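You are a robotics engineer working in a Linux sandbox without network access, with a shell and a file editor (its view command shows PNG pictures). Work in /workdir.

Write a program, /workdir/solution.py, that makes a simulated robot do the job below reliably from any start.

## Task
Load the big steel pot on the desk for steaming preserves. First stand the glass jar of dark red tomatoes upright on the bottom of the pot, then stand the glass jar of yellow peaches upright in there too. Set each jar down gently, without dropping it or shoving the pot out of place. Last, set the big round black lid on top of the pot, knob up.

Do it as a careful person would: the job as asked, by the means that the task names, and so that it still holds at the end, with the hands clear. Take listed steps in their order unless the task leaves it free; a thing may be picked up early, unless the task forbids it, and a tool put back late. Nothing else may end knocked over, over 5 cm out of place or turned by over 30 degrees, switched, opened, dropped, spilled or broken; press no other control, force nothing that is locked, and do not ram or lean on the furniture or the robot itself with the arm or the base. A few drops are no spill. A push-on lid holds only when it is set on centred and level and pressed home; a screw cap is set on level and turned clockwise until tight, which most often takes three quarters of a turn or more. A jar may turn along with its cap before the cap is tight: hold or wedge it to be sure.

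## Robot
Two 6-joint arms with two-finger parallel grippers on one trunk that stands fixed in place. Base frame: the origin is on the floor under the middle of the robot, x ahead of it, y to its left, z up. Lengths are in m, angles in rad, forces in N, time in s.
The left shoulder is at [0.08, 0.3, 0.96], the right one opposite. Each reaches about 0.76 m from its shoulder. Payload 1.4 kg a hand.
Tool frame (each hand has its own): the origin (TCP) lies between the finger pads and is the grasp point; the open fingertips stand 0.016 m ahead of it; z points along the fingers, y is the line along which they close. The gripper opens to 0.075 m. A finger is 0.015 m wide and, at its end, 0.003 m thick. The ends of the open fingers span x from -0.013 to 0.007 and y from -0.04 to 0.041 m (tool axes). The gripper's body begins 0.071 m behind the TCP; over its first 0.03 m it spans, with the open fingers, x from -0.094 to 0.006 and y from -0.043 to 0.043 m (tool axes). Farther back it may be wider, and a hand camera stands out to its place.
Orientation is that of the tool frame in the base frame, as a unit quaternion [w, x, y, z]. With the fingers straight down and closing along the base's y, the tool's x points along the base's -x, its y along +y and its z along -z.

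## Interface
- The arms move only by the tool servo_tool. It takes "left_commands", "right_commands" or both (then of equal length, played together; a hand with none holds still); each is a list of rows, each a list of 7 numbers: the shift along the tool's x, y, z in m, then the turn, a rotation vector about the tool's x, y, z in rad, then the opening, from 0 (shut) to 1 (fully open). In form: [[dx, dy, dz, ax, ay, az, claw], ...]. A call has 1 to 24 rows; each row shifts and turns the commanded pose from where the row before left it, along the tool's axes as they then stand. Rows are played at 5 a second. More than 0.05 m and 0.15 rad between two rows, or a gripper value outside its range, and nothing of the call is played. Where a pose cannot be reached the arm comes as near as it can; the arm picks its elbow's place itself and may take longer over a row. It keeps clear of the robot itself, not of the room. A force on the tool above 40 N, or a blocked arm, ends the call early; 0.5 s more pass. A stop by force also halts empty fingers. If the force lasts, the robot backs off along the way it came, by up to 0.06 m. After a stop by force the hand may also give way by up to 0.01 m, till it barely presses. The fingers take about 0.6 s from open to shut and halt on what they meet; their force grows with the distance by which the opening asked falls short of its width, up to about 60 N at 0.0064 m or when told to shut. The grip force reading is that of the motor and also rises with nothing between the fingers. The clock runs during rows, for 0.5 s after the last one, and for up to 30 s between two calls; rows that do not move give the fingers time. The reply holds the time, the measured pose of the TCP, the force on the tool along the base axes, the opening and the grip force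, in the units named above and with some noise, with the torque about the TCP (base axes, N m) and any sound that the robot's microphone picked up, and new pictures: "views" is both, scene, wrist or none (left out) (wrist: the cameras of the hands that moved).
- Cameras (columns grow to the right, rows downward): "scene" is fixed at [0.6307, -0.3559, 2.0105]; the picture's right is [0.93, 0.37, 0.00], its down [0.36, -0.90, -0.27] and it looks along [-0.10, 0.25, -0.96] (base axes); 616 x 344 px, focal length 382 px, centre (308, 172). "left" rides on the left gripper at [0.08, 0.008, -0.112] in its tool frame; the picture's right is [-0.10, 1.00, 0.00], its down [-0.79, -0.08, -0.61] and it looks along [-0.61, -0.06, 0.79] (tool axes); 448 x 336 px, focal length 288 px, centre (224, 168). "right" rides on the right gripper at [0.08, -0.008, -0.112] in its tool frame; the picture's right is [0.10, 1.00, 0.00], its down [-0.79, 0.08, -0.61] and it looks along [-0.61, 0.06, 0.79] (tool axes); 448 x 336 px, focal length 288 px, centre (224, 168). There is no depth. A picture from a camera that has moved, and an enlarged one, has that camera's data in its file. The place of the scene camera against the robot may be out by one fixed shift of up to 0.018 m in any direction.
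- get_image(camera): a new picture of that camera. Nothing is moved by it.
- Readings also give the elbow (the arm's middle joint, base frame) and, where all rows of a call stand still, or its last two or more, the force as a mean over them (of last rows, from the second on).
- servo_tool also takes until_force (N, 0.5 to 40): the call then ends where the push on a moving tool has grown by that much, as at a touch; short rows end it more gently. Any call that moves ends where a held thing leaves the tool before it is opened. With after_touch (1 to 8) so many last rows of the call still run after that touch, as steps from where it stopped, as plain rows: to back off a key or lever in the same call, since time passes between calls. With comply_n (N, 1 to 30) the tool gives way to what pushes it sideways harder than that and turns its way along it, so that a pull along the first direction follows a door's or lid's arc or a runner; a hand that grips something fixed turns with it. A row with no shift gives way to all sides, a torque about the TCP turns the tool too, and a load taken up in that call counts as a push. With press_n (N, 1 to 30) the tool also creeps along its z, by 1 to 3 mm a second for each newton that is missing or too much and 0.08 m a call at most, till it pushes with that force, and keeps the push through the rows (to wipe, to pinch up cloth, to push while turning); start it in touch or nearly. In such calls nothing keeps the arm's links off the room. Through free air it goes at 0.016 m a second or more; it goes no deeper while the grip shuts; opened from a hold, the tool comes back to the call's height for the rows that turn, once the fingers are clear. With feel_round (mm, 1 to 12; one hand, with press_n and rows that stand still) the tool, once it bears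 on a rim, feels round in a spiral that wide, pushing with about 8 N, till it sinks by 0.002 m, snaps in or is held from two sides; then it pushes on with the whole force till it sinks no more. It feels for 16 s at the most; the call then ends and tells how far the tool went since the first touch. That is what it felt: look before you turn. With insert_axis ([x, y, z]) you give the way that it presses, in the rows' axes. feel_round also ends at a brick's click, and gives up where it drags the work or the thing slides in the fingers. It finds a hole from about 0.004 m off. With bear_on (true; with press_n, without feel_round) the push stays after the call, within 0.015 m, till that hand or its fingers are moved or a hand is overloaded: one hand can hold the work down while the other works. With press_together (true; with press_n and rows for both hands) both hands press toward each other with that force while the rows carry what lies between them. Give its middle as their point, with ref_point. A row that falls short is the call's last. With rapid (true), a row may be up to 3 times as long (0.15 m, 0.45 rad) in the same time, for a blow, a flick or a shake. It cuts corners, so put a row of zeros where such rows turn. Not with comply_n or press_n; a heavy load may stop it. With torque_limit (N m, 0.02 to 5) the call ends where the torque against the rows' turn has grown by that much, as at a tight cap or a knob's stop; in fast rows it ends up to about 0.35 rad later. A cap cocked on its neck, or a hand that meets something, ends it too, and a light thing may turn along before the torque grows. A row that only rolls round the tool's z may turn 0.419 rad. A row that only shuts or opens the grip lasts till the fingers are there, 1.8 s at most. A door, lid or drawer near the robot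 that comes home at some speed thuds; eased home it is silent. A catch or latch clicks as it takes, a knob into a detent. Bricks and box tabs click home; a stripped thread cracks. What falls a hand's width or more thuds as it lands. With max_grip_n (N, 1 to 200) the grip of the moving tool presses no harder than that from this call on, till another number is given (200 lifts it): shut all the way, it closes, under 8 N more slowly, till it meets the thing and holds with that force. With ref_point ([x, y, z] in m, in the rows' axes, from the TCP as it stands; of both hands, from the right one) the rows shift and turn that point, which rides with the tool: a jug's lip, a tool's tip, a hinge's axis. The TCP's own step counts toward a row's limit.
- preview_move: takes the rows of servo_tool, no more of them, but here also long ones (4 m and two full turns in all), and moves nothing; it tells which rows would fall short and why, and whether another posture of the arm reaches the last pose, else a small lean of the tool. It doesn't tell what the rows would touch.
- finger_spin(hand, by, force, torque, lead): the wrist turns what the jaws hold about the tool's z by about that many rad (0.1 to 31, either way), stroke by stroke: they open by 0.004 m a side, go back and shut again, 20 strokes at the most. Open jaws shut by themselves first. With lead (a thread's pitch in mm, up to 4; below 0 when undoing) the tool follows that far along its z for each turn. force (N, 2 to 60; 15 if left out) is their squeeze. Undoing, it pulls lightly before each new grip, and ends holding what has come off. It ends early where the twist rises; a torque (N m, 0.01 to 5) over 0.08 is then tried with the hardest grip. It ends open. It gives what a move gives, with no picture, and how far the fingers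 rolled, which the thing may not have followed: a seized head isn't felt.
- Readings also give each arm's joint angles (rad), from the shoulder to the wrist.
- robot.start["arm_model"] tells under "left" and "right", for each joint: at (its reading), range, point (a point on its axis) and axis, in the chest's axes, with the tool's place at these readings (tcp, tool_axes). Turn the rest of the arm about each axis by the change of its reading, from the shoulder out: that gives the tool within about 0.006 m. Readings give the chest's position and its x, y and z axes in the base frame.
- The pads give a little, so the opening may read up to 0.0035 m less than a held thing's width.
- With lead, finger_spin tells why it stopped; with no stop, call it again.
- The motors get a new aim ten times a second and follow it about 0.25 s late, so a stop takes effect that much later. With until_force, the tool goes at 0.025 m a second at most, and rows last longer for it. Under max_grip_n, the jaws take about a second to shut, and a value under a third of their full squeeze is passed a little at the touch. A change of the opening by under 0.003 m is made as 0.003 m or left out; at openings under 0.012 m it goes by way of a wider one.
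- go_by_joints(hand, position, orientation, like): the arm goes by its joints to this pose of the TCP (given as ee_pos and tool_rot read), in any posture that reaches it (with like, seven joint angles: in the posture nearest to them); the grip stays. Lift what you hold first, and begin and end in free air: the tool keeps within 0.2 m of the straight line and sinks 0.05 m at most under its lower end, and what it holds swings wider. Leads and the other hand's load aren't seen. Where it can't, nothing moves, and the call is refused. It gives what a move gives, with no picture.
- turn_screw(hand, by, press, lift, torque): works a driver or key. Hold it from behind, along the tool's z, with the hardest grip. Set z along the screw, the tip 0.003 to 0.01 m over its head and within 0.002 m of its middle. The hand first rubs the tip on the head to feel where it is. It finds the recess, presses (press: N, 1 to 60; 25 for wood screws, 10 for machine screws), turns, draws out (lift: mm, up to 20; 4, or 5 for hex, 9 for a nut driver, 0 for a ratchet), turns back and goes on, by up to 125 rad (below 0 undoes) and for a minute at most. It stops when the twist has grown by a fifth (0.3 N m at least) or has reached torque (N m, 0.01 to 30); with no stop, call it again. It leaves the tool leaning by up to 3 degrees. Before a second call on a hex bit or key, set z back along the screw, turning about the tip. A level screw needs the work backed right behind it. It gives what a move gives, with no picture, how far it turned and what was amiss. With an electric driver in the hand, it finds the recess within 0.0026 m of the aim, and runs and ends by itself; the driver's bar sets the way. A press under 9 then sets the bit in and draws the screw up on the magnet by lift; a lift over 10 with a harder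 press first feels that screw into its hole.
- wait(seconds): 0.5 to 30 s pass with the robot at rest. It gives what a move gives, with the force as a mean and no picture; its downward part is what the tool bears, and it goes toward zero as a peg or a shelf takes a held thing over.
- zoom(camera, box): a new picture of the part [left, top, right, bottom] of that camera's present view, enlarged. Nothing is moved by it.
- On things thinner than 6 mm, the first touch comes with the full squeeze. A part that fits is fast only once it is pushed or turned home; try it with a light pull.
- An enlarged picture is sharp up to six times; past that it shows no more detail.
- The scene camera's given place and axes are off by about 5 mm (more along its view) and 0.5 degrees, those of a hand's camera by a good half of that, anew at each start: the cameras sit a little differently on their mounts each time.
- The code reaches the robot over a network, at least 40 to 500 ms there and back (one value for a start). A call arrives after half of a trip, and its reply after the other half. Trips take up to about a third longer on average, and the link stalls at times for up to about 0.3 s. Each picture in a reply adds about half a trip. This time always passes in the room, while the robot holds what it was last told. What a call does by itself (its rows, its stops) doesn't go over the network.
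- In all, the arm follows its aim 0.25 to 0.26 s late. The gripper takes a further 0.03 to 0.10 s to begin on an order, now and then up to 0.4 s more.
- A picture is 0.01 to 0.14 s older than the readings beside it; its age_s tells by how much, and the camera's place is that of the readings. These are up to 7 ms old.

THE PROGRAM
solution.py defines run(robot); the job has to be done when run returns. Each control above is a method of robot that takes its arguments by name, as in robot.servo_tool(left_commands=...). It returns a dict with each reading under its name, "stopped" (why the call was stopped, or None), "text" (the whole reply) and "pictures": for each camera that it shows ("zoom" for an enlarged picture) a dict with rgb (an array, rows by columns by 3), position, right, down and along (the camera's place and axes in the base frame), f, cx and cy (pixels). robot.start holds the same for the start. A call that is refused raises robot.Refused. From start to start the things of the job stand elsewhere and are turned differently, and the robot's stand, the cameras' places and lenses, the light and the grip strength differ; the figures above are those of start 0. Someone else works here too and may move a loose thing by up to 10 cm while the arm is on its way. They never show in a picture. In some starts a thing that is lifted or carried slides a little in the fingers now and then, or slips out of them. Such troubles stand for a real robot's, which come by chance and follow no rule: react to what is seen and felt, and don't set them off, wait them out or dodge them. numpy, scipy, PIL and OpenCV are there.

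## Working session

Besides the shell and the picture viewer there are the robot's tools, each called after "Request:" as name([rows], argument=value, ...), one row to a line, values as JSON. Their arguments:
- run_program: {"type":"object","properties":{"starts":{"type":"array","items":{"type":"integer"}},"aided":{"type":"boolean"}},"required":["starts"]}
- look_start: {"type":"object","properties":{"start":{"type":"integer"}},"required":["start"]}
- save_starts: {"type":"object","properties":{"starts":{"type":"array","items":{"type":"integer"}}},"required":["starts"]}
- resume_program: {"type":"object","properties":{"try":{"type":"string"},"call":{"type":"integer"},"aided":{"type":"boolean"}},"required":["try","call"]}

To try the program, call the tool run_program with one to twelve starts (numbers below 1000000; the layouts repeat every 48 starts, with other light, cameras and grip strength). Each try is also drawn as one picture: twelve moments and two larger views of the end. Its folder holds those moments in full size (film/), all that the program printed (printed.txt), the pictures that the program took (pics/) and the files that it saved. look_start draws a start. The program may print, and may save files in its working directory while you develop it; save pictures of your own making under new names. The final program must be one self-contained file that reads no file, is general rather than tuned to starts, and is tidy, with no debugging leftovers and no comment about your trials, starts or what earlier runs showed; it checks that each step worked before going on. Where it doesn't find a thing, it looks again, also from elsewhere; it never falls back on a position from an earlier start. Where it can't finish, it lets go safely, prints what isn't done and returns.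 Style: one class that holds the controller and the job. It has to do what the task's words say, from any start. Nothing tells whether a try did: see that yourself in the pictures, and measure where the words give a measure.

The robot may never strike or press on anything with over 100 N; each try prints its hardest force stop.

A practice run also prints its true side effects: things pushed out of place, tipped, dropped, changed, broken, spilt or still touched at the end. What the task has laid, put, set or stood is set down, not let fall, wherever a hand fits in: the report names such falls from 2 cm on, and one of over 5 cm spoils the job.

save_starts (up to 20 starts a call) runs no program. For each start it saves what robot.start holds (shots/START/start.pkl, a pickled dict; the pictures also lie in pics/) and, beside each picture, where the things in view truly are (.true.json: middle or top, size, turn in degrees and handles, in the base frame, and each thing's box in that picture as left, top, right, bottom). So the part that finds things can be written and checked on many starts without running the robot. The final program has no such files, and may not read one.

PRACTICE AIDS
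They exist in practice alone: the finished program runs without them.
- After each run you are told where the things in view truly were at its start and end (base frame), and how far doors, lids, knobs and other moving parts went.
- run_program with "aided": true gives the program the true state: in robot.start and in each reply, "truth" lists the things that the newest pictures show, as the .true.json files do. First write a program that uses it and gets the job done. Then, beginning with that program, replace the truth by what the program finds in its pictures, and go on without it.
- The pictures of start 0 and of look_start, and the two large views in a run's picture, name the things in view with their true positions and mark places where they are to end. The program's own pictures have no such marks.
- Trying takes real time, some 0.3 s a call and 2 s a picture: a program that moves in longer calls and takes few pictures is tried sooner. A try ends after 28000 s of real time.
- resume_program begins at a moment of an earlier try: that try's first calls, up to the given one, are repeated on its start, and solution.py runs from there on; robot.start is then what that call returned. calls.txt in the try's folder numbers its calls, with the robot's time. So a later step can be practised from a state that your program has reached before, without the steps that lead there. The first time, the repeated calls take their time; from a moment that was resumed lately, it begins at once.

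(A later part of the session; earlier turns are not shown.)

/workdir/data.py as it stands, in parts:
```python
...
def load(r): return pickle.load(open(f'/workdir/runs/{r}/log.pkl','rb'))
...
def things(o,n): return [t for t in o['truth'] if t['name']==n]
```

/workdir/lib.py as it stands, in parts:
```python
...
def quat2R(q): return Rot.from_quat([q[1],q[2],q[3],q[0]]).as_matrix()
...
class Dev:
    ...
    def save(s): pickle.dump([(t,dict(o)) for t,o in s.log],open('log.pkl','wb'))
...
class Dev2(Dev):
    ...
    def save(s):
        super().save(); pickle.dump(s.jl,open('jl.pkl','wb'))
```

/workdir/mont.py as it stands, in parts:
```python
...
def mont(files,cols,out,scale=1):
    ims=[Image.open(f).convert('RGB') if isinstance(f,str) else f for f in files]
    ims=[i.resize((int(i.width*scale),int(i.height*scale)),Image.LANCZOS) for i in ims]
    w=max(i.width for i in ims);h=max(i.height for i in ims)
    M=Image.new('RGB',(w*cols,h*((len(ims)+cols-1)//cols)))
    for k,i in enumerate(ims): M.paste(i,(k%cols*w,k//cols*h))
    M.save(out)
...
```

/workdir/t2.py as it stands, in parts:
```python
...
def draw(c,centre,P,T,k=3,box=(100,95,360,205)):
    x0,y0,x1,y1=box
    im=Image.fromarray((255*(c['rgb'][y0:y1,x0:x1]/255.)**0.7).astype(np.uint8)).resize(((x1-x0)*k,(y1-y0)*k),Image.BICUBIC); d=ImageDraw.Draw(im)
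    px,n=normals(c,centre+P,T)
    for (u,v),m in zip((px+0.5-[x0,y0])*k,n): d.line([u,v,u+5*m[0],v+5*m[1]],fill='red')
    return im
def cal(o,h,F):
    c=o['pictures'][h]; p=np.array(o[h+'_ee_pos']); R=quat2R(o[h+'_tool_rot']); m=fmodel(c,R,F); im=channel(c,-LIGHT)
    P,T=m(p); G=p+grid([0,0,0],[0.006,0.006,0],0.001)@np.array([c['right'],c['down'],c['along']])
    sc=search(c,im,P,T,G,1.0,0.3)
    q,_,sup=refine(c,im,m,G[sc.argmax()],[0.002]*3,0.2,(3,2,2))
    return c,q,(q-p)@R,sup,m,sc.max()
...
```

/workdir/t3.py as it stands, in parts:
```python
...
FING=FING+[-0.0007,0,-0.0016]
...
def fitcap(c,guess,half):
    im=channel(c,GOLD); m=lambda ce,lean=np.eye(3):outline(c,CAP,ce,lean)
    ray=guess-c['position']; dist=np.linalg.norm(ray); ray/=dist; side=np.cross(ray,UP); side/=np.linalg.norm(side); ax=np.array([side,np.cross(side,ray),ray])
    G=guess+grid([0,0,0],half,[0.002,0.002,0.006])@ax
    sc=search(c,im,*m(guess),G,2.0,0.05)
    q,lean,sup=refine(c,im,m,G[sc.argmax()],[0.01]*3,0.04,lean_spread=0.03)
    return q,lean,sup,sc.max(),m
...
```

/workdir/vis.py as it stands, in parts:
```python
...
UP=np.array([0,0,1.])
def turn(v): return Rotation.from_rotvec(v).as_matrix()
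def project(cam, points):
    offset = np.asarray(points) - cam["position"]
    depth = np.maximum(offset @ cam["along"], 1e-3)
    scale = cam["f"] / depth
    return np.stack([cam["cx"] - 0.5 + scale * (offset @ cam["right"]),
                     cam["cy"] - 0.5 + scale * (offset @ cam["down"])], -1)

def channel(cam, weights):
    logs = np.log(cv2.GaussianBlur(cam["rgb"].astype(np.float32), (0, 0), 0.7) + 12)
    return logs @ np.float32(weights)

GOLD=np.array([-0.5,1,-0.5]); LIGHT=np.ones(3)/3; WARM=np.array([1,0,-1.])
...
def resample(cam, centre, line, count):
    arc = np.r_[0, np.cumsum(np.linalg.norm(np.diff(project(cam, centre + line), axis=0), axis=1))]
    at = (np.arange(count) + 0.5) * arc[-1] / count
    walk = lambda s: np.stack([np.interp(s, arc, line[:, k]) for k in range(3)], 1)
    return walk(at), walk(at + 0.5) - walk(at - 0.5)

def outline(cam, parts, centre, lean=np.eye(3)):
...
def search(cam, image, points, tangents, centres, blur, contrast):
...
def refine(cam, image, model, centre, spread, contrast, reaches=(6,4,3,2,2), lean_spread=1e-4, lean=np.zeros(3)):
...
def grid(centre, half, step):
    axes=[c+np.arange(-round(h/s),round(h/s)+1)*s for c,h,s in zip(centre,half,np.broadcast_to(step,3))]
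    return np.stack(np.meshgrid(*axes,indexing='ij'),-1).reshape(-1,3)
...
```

View /tmp/m.png

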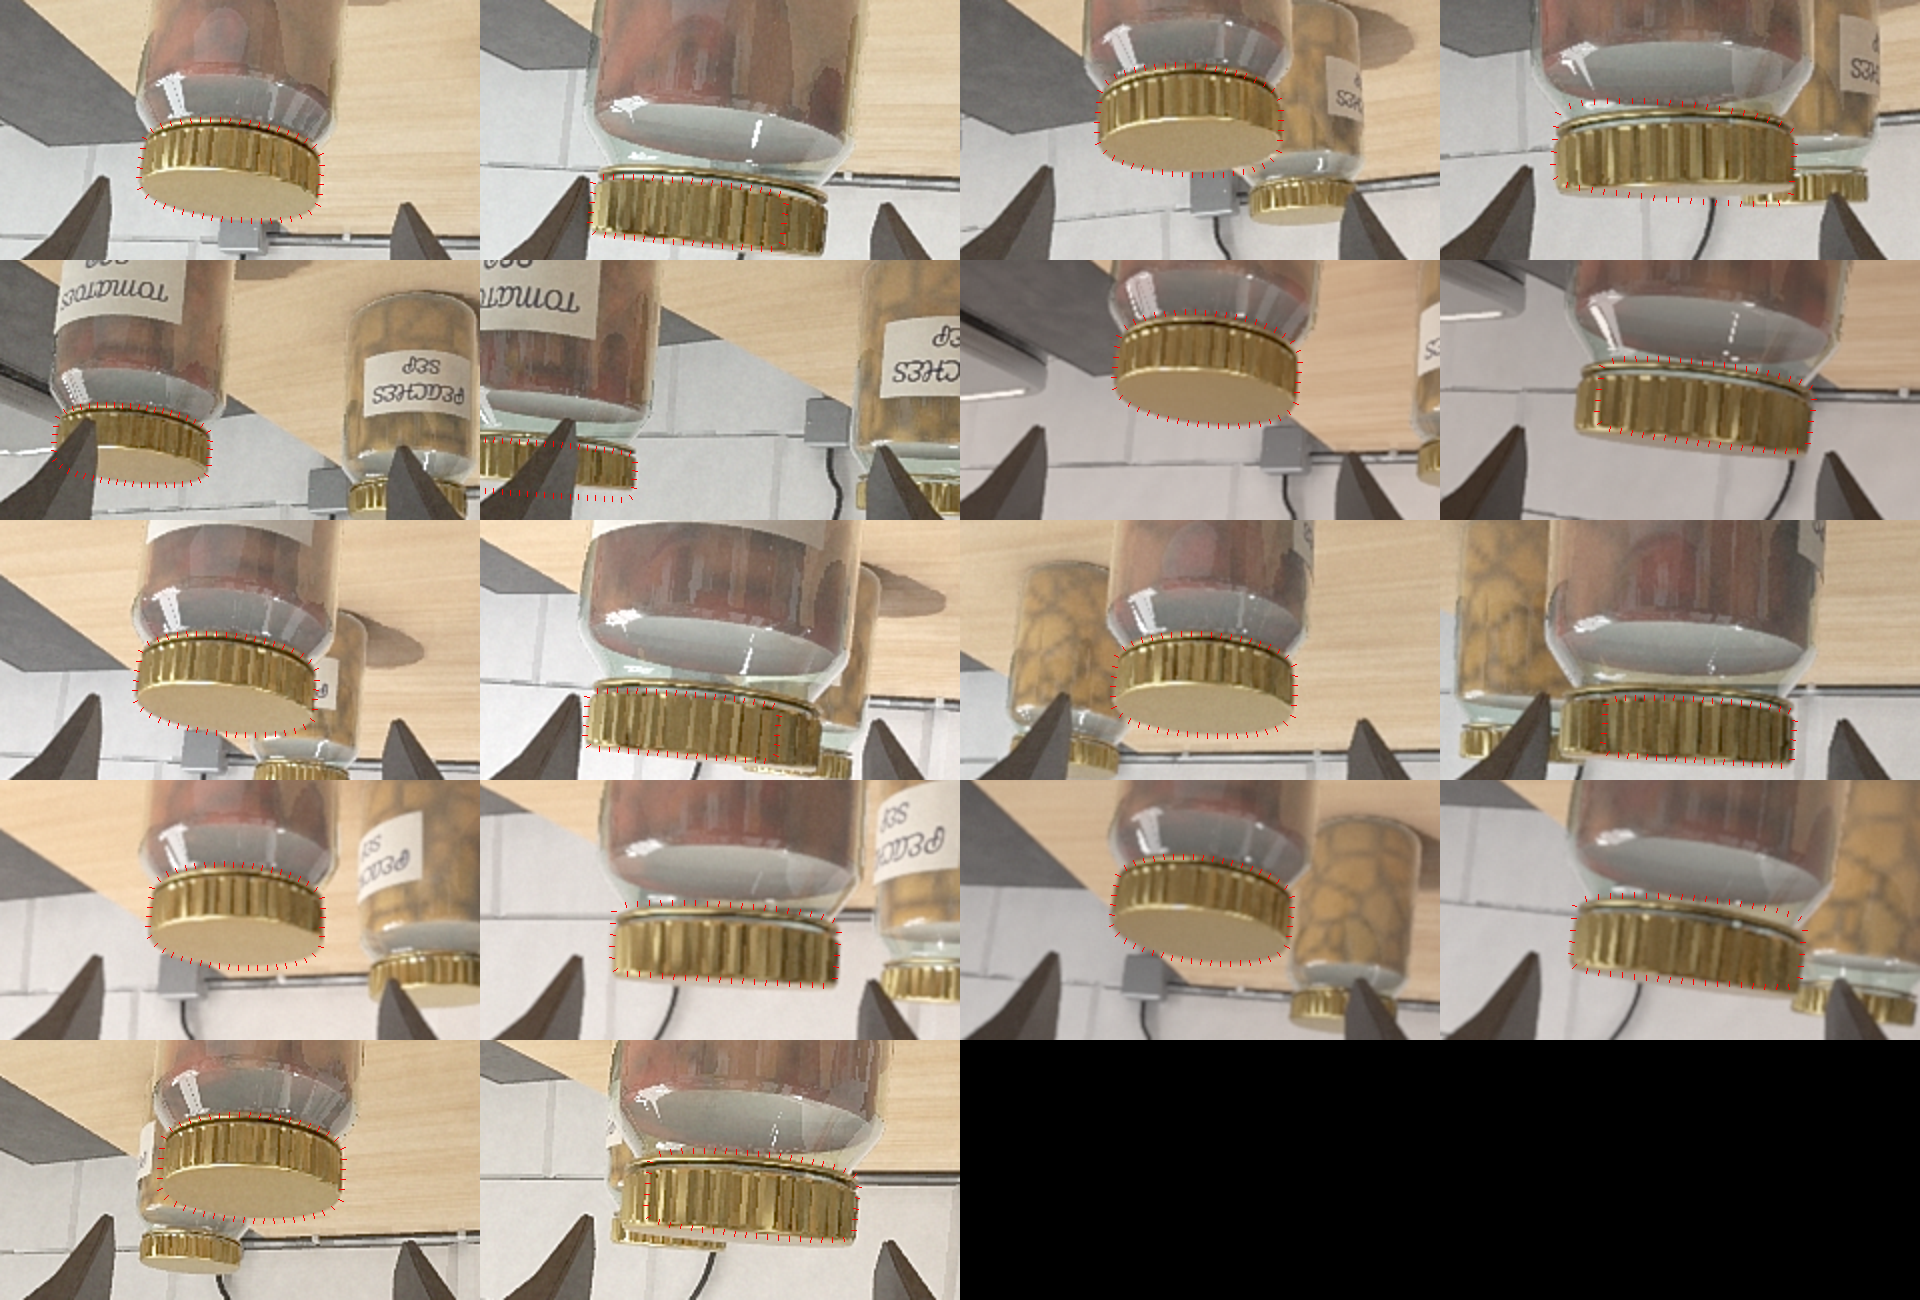

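```bash
cd /workdir && cat > t4.py <<'E'
from t3 import *
import t3
D=[]
for r in RUNS:
    L=dict(load(r))
    for k,tag in((0,'jar0far'),(0,'jar0near'),(1,'jar1far'),(1,'jar1near')):
        if r=='010_start31' and k==0: continue
        o=L[tag]; c,q,d,sup,m,sc=cal(o,'right',FING); p=np.array(o['right_ee_pos']); R=quat2R(o['right_tool_rot'])
        c=dict(c,position=c['position']-R@d)
        J=np.array(things(L['start'],'preserving jar')[k]['centre'])+[0,0,0.065]
        if 'far' in tag: g=fitcap(c,J,[0.03]*3)[0]; g=g-0.006*(J-p)/np.linalg.norm(J-p)
        a=(J-p)*[1,1,0]; a/=np.linalg.norm(a); B=np.array([a,np.cross(UP,a),UP])
        D.append((c,channel(c,GOLD),J,g,B))
for h in(0.014,0.015,0.016,0.017):
  for ch in(0,0.001):
    for rb in(0.035,0.034):
      CAP=[(64,[(0,0.035-ch),(-ch,0.035),(-h+0.003,0.035),(-h,rb)])]; res=[]
      for c,im,J,g,B in D:
        m=lambda ce,lean=np.eye(3):outline(c,CAP,ce,lean)
        q,lean,sup=refine(c,im,m,g,[0.01]*3,0.04,lean_spread=0.03); res.append([*(B@(q-J)*1e3),sup])
      res=np.array(res); df=res[0::2]-res[1::2]
      print(h,ch,rb,'sup %.3f'%res[:,3].mean(),'radial',np.median(res[:,0]).round(1),'far-near',np.median(df,0)[:3],'sd',df.std(0)[:3])
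E
python3 t4.py
```

```text
0.014 0 0.035 sup 0.629 radial 5.1 far-near [-0.7 -0.4 -1.1] sd [2.7 1.4 1.3]
0.014 0 0.034 sup 0.622 radial 4.4 far-near [ 0.3 -0.5 -0.7] sd [2.2 1.6 1.2]
0.014 0.001 0.035 sup 0.634 radial 5.0 far-near [-1.  -0.5 -0.8] sd [2.7 1.4 1.2]
0.014 0.001 0.034 sup 0.628 radial 4.0 far-near [-1.  -0.4 -0.3] sd [2.9 1.4 1.1]
0.015 0 0.035 sup 0.635 radial 5.2 far-near [-0.3 -0.  -1.3] sd [2.5 1.4 1.6]
0.015 0 0.034 sup 0.636 radial 4.7 far-near [-0.9 -0.4 -1. ] sd [2.5 1.5 1.4]
0.015 0.001 0.035 sup 0.643 radial 5.0 far-near [-1.3 -0.5 -1. ] sd [3.9 1.5 1.2]
0.015 0.001 0.034 sup 0.639 radial 4.9 far-near [-1.9 -0.2 -0.8] sd [2.5 1.5 1.4]
0.016 0 0.035 sup 0.630 radial 5.4 far-near [ 0.5 -0.4 -1.3] sd [4.7 1.5 1.3]
0.016 0 0.034 sup 0.630 radial 5.0 far-near [-0.8 -0.6 -1.6] sd [4.8 1.5 1.7]
0.016 0.001 0.035 sup 0.633 radial 4.9 far-near [-0.  -0.4 -1.2] sd [4.9 1.5 1.3]
0.016 0.001 0.034 sup 0.621 radial 4.8 far-near [-0.8 -0.5 -1.2] sd [5.1 1.4 1.5]
0.017 0 0.035 sup 0.640 radial 6.0 far-near [ 1.3 -0.3 -1.4] sd [3.9 1.5 1. ]
0.017 0 0.034 sup 0.639 radial 5.3 far-near [ 0.9 -0.4 -1.2] sd [4.  1.4 1.2]
0.017 0.001 0.035 sup 0.645 radial 5.7 far-near [ 1.1  0.2 -1.2] sd [2.2 1.5 1.1]
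0.017 0.001 0.034 sup 0.634 radial 4.9 far-near [-0.  -0.4 -1. ] sd [4.4 1.4 1.3]
```

```bash
cd /workdir && python3 - <<'E'
from t3 import *
ims=[]
for r in ('010_start1','011_start19'):
    c=dict(load(r))['jar0near']['pictures']['right']
    g=channel(c,GOLD); g=g-np.median(g[150:230,170:270])
    k=5
    f=lambda a:Image.fromarray(a[70:175,135:310]).resize((175*k,105*k),Image.BICUBIC)
    g2=np.minimum(cv2.morphologyEx(g,cv2.MORPH_CLOSE,np.ones((5,5))),0.22)
    ims+=[f(c['rgb']),f(np.clip(g2*900+40,0,255).astype(np.uint8))]
mont(ims,2,'/tmp/m.png')
E
```

```text
(no output)
```

View /tmp/m.png

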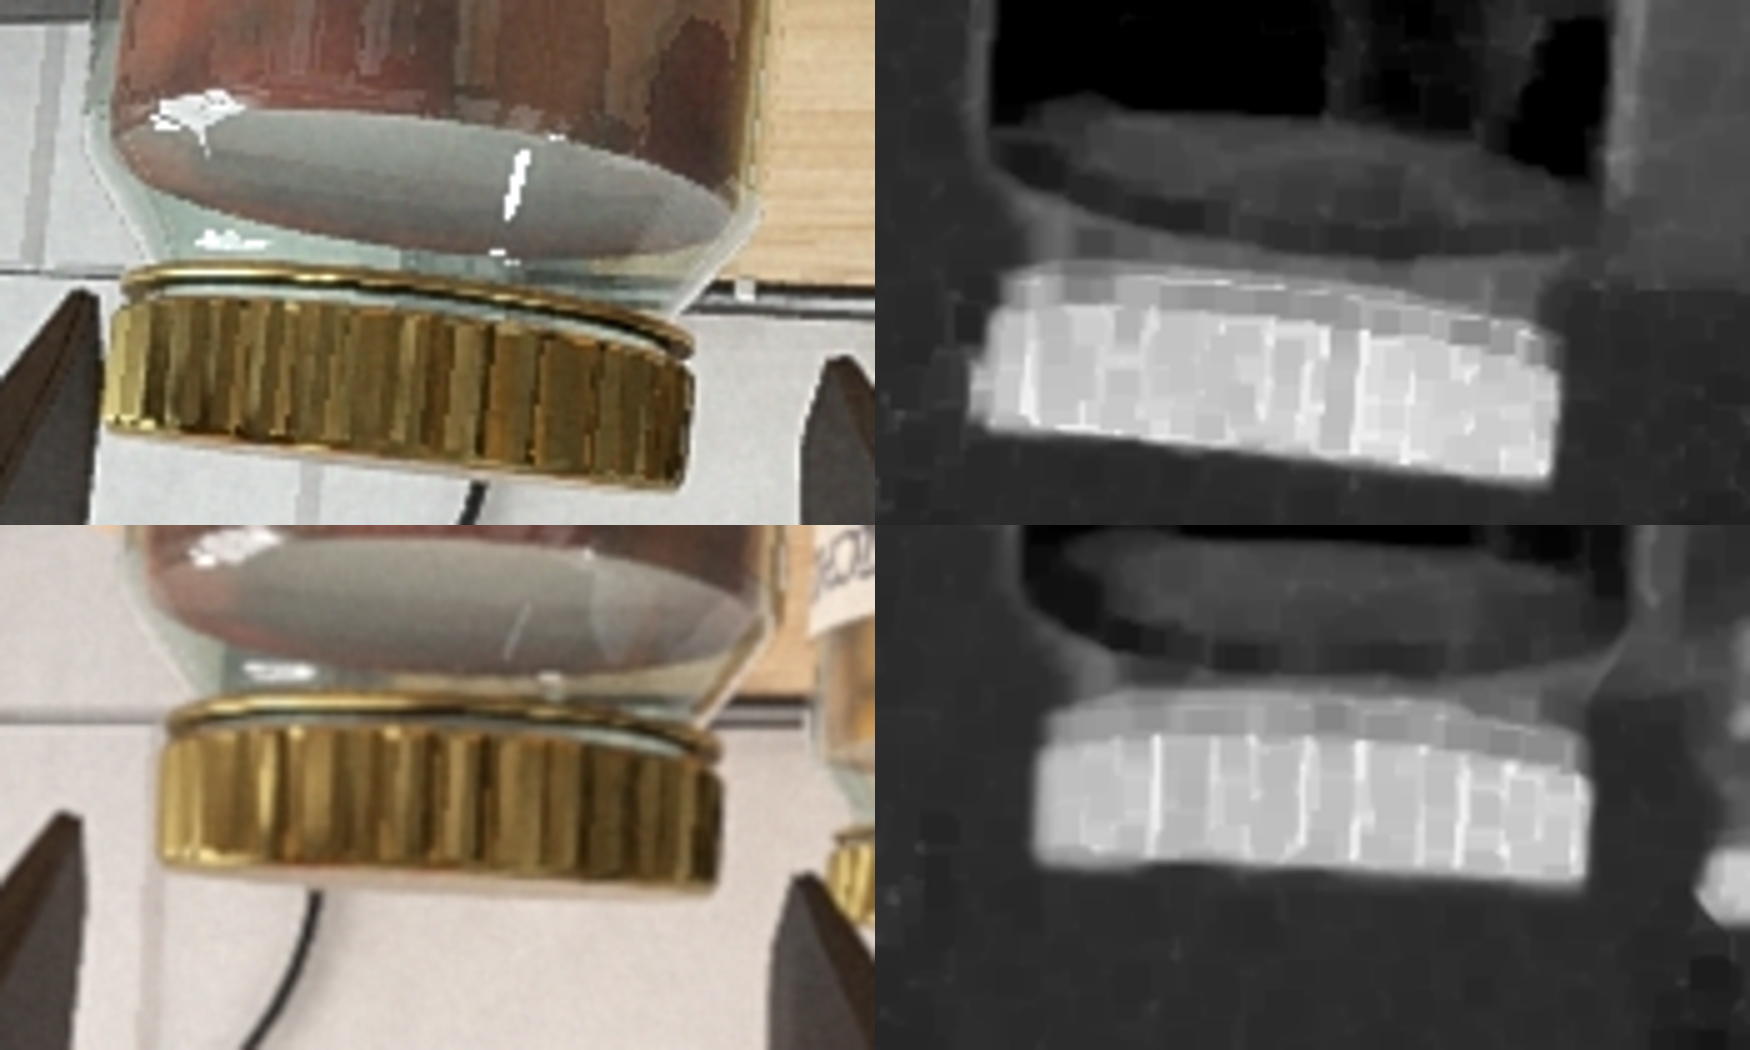

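```bash
cd /workdir && python3 - <<'E'
s=open('vis.py').read()
s=s.replace("""    arc = np.r_[0, np.cumsum(np.linalg.norm(np.diff(project(cam, centre + line), axis=0), axis=1))]
    at = (np.arange(count) + 0.5) * arc[-1] / count
""","""    pixels = project(cam, centre + line)
    arc = np.r_[0, np.cumsum(np.linalg.norm(np.diff(pixels, axis=0) / (np.ptp(pixels, axis=0) + 1), axis=1))]
    at = (np.arange(count) + 0.5) * arc[-1] / count
""").replace("walk(at + 0.5) - walk(at - 0.5)","walk(at + 0.01) - walk(at - 0.01)")
open('vis.py','w').write(s)
E
cat > t4.py <<'E'
from t3 import *
import t3
for h in(0.0145,0.016,0.0175):
 for close in(1,5):
  CAP=[(64,[(0,0.034),(-0.001,0.035),(-h,0.035)])]; res=[]
  for r in RUNS:
    L=dict(load(r))
    for k,tag in((0,'jar0far'),(0,'jar0near'),(1,'jar1far'),(1,'jar1near')):
        if r=='010_start31' and k==0: continue
        o=L[tag]; c,q,d,sup,m,sc=cal(o,'right',FING); p=np.array(o['right_ee_pos']); R=quat2R(o['right_tool_rot'])
        c=dict(c,position=c['position']-R@d)
        J=np.array(things(L['start'],'preserving jar')[k]['centre'])+[0,0,0.065]
        a=(J-p)*[1,1,0]; a/=np.linalg.norm(a); B=np.array([a,np.cross(UP,a),UP])
        im=cv2.morphologyEx(channel(c,GOLD),cv2.MORPH_CLOSE,np.ones((close,close))); m=lambda ce,lean=np.eye(3):outline(c,CAP,ce,lean)
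        guess=J if 'far' in tag else g; half=[0.04]*3 if 'far' in tag else [0.012]*3
        ray=guess-c['position']; dist=np.linalg.norm(ray); ray/=dist; side=np.cross(ray,UP); side/=np.linalg.norm(side); ax=np.array([side,np.cross(side,ray),ray])
        G=guess+grid([0,0,0],half,[0.002,0.002,0.004])@ax
        sc=search(c,im,*m(guess),G,2.0,0.08)
        g,lean,sup=refine(c,im,m,G[sc.argmax()],[0.005]*3,0.04,(4,3,2,2),lean_spread=0.03)
        res.append([*(B@(g-J)*1e3),sup*100,sc.max()*100])
  res=np.array(res); df=res[0::2]-res[1::2]
  print(h,close,'sup',res[:,3:].mean(0),res[:,3:].min(0),'radial',np.median(res[:,0]).round(1),'far-near',np.median(df,0)[:3],'sd',df.std(0)[:3],'max',abs(df).max(0)[:3])
E
python3 t4.py
python3 - <<'E'
import sys; sys.path.insert(0,'/workdir'); sys.argv=['x']
from t3 import *
o=dict(load('011_start6'))['zknob']; c=o['pictures']['zoom']; print({k:v for k,v in c.items() if k!='rgb'},c['rgb'].shape)
K=np.array(things(o,'stock pot lid')[0]['handles'][0]); print(K-c['position'], np.linalg.norm(K-c['position']))
Image.fromarray((255*(c['rgb']/255.)**0.5).astype(np.uint8)).resize((896,672)).save('/tmp/m.png')
E
```

```text
0.0145 1 sup [67.1 44.6] [46.3 38.3] radial 5.0 far-near [-1.2 -0.5  0.2] sd [2.6 1.7 2.6] max [6.3 3.9 7.3]
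0.0145 5 sup [65.2 45.7] [43.9 38.9] radial 5.3 far-near [-0.4 -0.1  0.4] sd [2.4 1.8 2.6] max [6.2 4.1 7.2]
0.016 1 sup [67.8 45.1] [47.2 37.3] radial 6.2 far-near [ 0.  -0.5 -0.1] sd [5.4 1.7 1.5] max [15.   2.8  3.8]
0.016 5 sup [68.3 46.6] [51.8 38.6] radial 5.9 far-near [ 1.2 -0.5  0.2] sd [5.7 1.4 1.3] max [20.   2.9  3.7]
0.0175 1 sup [68.6 45.5] [43.7 32.8] radial 6.0 far-near [ 2.  -0.6 -0.1] sd [4.3 2.2 1.1] max [12.4  6.6  3.2]
0.0175 5 sup [68.4 46.8] [45.6 35.2] radial 6.8 far-near [ 2.1 -0.6 -0.1] sd [4.  1.8 1.1] max [12.7  4.1  3.2]
{'position': array([0.4, 0.3, 0.8]), 'right': array([0.1, 1. , 0.1]), 'down': array([-0.1, -0.1,  1. ]), 'along': array([ 1. , -0.1,  0.1]), 'f': 807.0, 'cx': 221.2, 'cy': 246.4, 'age_s': 0.1} (336, 448, 3)
[ 0.1 -0.   0. ] 0.14639047100135996
```

View /tmp/m.png

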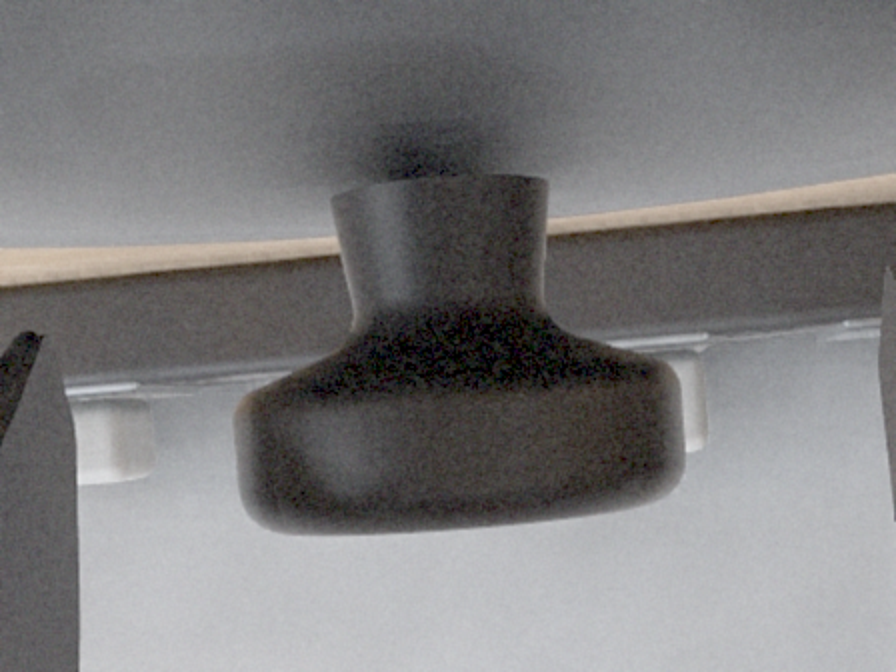

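```bash
cd /workdir && cat > t4.py <<'E'
from t3 import *
import t3
h=0.017; close=5; ims=[]
CAP=[(64,[(0,0.034),(-0.001,0.035),(-h,0.035)])]; res=[]
for r in RUNS:
    L=dict(load(r))
    for k,tag in((0,'jar0far'),(0,'jar0near'),(1,'jar1far'),(1,'jar1near')):
        if r=='010_start31' and k==0: continue
        o=L[tag]; c,q,d,sup,m,sc=cal(o,'right',FING); p=np.array(o['right_ee_pos']); R=quat2R(o['right_tool_rot'])
        c=dict(c,position=c['position']-R@d)
        J=np.array(things(L['start'],'preserving jar')[k]['centre'])+[0,0,0.065]
        a=(J-p)*[1,1,0]; a/=np.linalg.norm(a); B=np.array([a,np.cross(UP,a),UP])
        im=cv2.morphologyEx(channel(c,GOLD),cv2.MORPH_CLOSE,np.ones((close,close))); m=lambda ce,lean=np.eye(3):outline(c,CAP,ce,lean)
        im=np.minimum(im-np.percentile(im,35),0.18).astype(np.float32)
        guess=J if 'far' in tag else g; half=[0.04]*3 if 'far' in tag else [0.012]*3
        ray=guess-c['position']; dist=np.linalg.norm(ray); ray/=dist; side=np.cross(ray,UP); side/=np.linalg.norm(side); ax=np.array([side,np.cross(side,ray),ray])
        G=guess+grid([0,0,0],half,[0.002,0.002,0.004])@ax
        sc=search(c,im,*m(guess),G,2.0,0.08); g0=G[sc.argmax()]
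        g,lean,sup=refine(c,im,m,g0,[0.005]*3,0.04,(4,3,2,2),lean_spread=0.03)
        res.append([*(B@(g-J)*1e3),sup*100,sc.max()*100])
        if 'near' in tag:
            print(r,tag,np.array(res[-2]),np.array(res[-1]),B@(g0-J)*1e3,np.degrees(B@lean)[:2])
            if k==0: ims.append(draw(dict(c,rgb=np.repeat(np.clip(im*1200+30,0,255).astype(np.uint8)[...,None],3,2)),g,*m(g,turn(lean)),k=2,box=(100,60,340,170)))
mont(ims,4,'/tmp/m.png')
E
python3 t4.py
```

```text
010_start1 jar0near [ 8.  -5.2 11.1 76.8 49.6] [ 5.3 -5.9 10.5 63.2 47. ] [ 8.1 -5.2  9.1] [ 1.3 -0.4]
010_start1 jar1near [ 6.1  1.1 11.4 77.2 48.1] [ 1.8 -0.5 10.1 71.  40.5] [ 2.  -1.2 10. ] [ 2.  -3.5]
010_start3 jar0near [ 3.5 -2.9 -4.  67.  44.5] [11.9 -0.2 -6.5 52.7 35.3] [15.2 -0.9 -7. ] [-2.9  2.3]
010_start3 jar1near [ 6.4  2.1 -4.  75.7 48.1] [ 4.9  1.8 -2.8 58.3 39.7] [ 6.4  2.1 -4. ] [-3.4 -0.7]
010_start31 jar1near [ 8.1 -1.6  7.  64.2 48.5] [ 4.  -0.9  7.4 72.9 43.2] [ 4.2 -1.5  7.7] [ 0.2 -2.4]
011_start6 jar0near [  4.7   3.4 -10.6  80.5  52.1] [ 5.9  4.9 -9.6 70.5 46.3] [ 8.8  5.6 -9.1] [1.2 4. ]
011_start6 jar1near [ 5.2  2.8 -9.3 77.2 50.6] [ 4.   0.7 -8.8 68.3 45.7] [ 5.3  0.5 -9.3] [1.8 0.8]
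011_start10 jar0near [ 8.8 -5.2  9.2 70.1 46.9] [ 3.7 -4.6  9.6 62.6 46. ] [ 4.9 -5.2  9.2] [ 1.4 -0. ]
011_start10 jar1near [ 6.  -1.9 10.4 76.  48.6] [ 4.5 -1.4 10.8 62.7 41.3] [ 2. -2. 11.] [ 1.5 -1.7]
011_start13 jar0near [ 7.8  1.  10.  64.1 42. ] [-1.8 -5.6  9.8 63.7 45. ] [-3.8 -5.8  9.9] [-1.1 -0.6]
011_start13 jar1near [ 8.7 -3.6 13.7 71.8 47.5] [ 5.8 -4.  12.8 65.8 41.5] [ 4.5 -3.6 12.1] [-0.9 -3.6]
011_start19 jar0near [ 8.  -3.3 -4.6 70.6 48.5] [ 7.  -1.3 -4.4 73.8 50. ] [11.9 -1.6 -4.9] [-0.9  2.4]
011_start19 jar1near [ 7.5 -0.5 -4.1 74.2 49.2] [ 8.  -2.5 -4.  66.6 46.8] [ 7.5 -2.7 -4.1] [-0.8 -0.9]
011_start20 jar0near [10.1 -1.4 -4.9 66.2 47.3] [ 9.2  1.  -5.6 55.9 43.5] [14.   0.9 -5.2] [-0.2  1.9]
011_start20 jar1near [10.1  0.3 -5.8 71.3 48.3] [ 7.1  3.  -4.6 69.6 42. ] [10.   2.3 -5.8] [ 3.2 -0.2]
011_start24 jar0near [ 3.3  3.  -4.9 65.8 46.3] [13.1  3.5 -7.7 68.6 47.5] [15.1  3.9 -7.8] [0.7 2.2]
011_start24 jar1near [ 5.8  1.5 -4.8 74.8 51.8] [ 3.6  2.7 -3.8 78.7 50.7] [ 5.6  3.6 -4.8] [ 0.1 -0.4]
```

View /tmp/m.png

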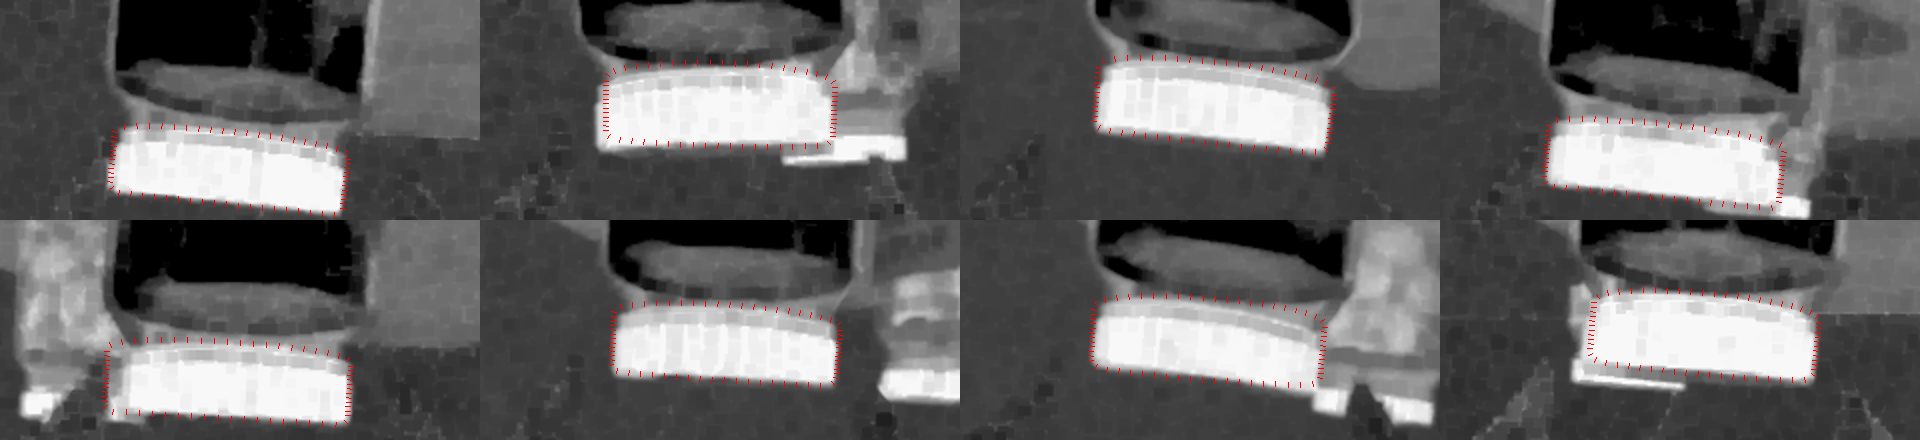

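```bash
cd /workdir && cat > t5.py <<'E'
from t3 import *
def dome(H,z0=-0.056,R=0.151):
    rho=(R*R+H*H)/(2*H); r=np.linspace(0.01,R,12)
    return [(z0+np.sqrt(rho**2-x*x)-(rho-H),x) for x in r]+[(-0.059,R)]
HEAD=[(0.006,0.017),(0.004,0.0198),(-0.005,0.02),(-0.0105,0.0085)]
STEM=[(-0.0105,0.0085),(-0.024,0.0096)]
LID=[(40,HEAD),(24,STEM),(120,dome(0.032))]
def fitlid(c,guess,half,LID=LID):
    im=channel(c,-LIGHT-0.5*WARM); m=lambda ce,lean=np.eye(3):outline(c,LID,ce,lean)
    ray=guess-c['position']; dist=np.linalg.norm(ray); ray/=dist; side=np.cross(ray,UP); side/=np.linalg.norm(side); ax=np.array([side,np.cross(side,ray),ray])
    G=guess+grid([0,0,0],half,[0.002,0.002,0.008])@ax
    sc=search(c,im,*m(guess),G,2.0,0.2)
    q,lean,sup=refine(c,im,m,G[sc.argmax()],[0.01]*3,0.12,(10,6,4,3,2,2),lean_spread=0.03)
    return q,lean,sup,sc.max(),m
if __name__=='__main__':
  ims=[]
  for r in RUNS:
    L=dict(load(r)); print(r)
    for tag in('lidfar','lidnear','lidat'):
        o=L[tag]; c,q,d,sup,m,sc=cal(o,'left',FING); p=np.array(o['left_ee_pos']); R=quat2R(o['left_tool_rot'])
        c=dict(c,position=c['position']-R@d)
        J=np.array(things(o,'stock pot lid')[0]['handles'][0])
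        t0=time.time(); q,lean,sup,sc,m=fitlid(c,J+np.random.uniform(-0.01,0.01,3) if tag=='lidfar' else q0,[0.036,0.036,0.032] if tag=='lidfar' else [0.01,0.01,0.008]); q0=q
        a=(J-[0.06,0.3,0])*[1,1,0]; a/=np.linalg.norm(a); B=np.array([a,np.cross(UP,a),UP])
        print('  ',tag,'err',B@(q-J)*1e3,'lean',np.degrees(B@lean)[:2],'sup %.2f sc %.2f  t %.2f'%(sup,sc,time.time()-t0))
        if tag!='lidat' and len(ims)<12: ims.append(draw(c,q,*m(q,turn(lean)),k=2,box=(0,0,448,190)))
  mont(ims,2,'/tmp/m.png',0.85)
E
python3 t5.py
```

```text
010_start1
   lidfar err [ 1.7 -2.8 -4.1] lean [0.8 0.8] sup 0.65 sc 0.33  t 0.26
   lidnear err [18.3  0.3 -7.9] lean [-0.2 -1.4] sup 0.66 sc 0.23  t 0.02
   lidat err [ 9.4  1.1 -5.9] lean [ 0.4 -0.1] sup 0.64 sc 0.22  t 0.02
010_start3
   lidfar err [ 1.4 -1.9 -2.1] lean [-1. -0.] sup 0.65 sc 0.31  t 0.19
   lidnear err [17.2 -0.  -4.8] lean [-0.4 -1.9] sup 0.65 sc 0.24  t 0.02
   lidat err [ 9.6 -3.3 -3.2] lean [-1.6 -1.3] sup 0.71 sc 0.21  t 0.02
010_start31
   lidfar err [-1.5 -1.1 12.7] lean [-1.  -3.2] sup 0.76 sc 0.30  t 0.16
   lidnear err [ 5.1 -0.8 12.9] lean [-0.1 -1.2] sup 0.69 sc 0.26  t 0.02
   lidat err [-1.2 -0.1 10.7] lean [-1.4 -1.6] sup 0.65 sc 0.25  t 0.02
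011_start6
   lidfar err [ 1.1 -1.8  8.1] lean [ 0.2 -2.2] sup 0.69 sc 0.33  t 0.20
   lidnear err [ 9.3 -0.6  7.3] lean [-1.  -1.5] sup 0.66 sc 0.25  t 0.02
   lidat err [ 4.1 -1.2  7.6] lean [ 0.  -1.3] sup 0.60 sc 0.24  t 0.02
011_start10
   lidfar err [ 2.3 -2.5  1.5] lean [ 1.2 -0.9] sup 0.67 sc 0.32  t 0.20
   lidnear err [19.1 -2.2 -0.4] lean [ 0.4 -2.5] sup 0.66 sc 0.23  t 0.02
   lidat err [ 8.5 -0.8  1. ] lean [ 0.8 -2.4] sup 0.70 sc 0.24  t 0.02
011_start13
   lidfar err [  7.8   2.6 -23.4] lean [0.9 2.1] sup 0.73 sc 0.31  t 0.19
   lidnear err [ 18.6   1.2 -22.6] lean [-0.1  1.5] sup 0.67 sc 0.28  t 0.02
   lidat err [ 12.4   0.4 -18.3] lean [0.6 1.5] sup 0.73 sc 0.24  t 0.02
011_start19
   lidfar err [  7.3  -2.2 -10.6] lean [ 1.6 -0.1] sup 0.73 sc 0.32  t 0.19
   lidnear err [15.  -0.7 -9.7] lean [ 0.7 -0.8] sup 0.68 sc 0.26  t 0.02
   lidat err [ 7.9  2.2 -6.7] lean [ 0.9 -0.1] sup 0.67 sc 0.25  t 0.02
011_start20
   lidfar err [ 1.  -2.5  6.2] lean [ 0.  -2.1] sup 0.80 sc 0.36  t 0.19
   lidnear err [12.1 -3.   5.6] lean [ 1.2 -2.3] sup 0.66 sc 0.26  t 0.02
   lidat err [ 3.9 -1.4  4.8] lean [ 0.  -1.4] sup 0.63 sc 0.23  t 0.02
011_start24
   lidfar err [ 6.9 -1.2 -6.8] lean [ 0.1 -0.3] sup 0.71 sc 0.34  t 0.19
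   lidnear err [13.2  0.9 -5.8] lean [-1.  -0.8] sup 0.73 sc 0.26  t 0.02
   lidat err [ 4.3  0.8 -3.6] lean [-0.1  0.8] sup 0.65 sc 0.24  t 0.02
```

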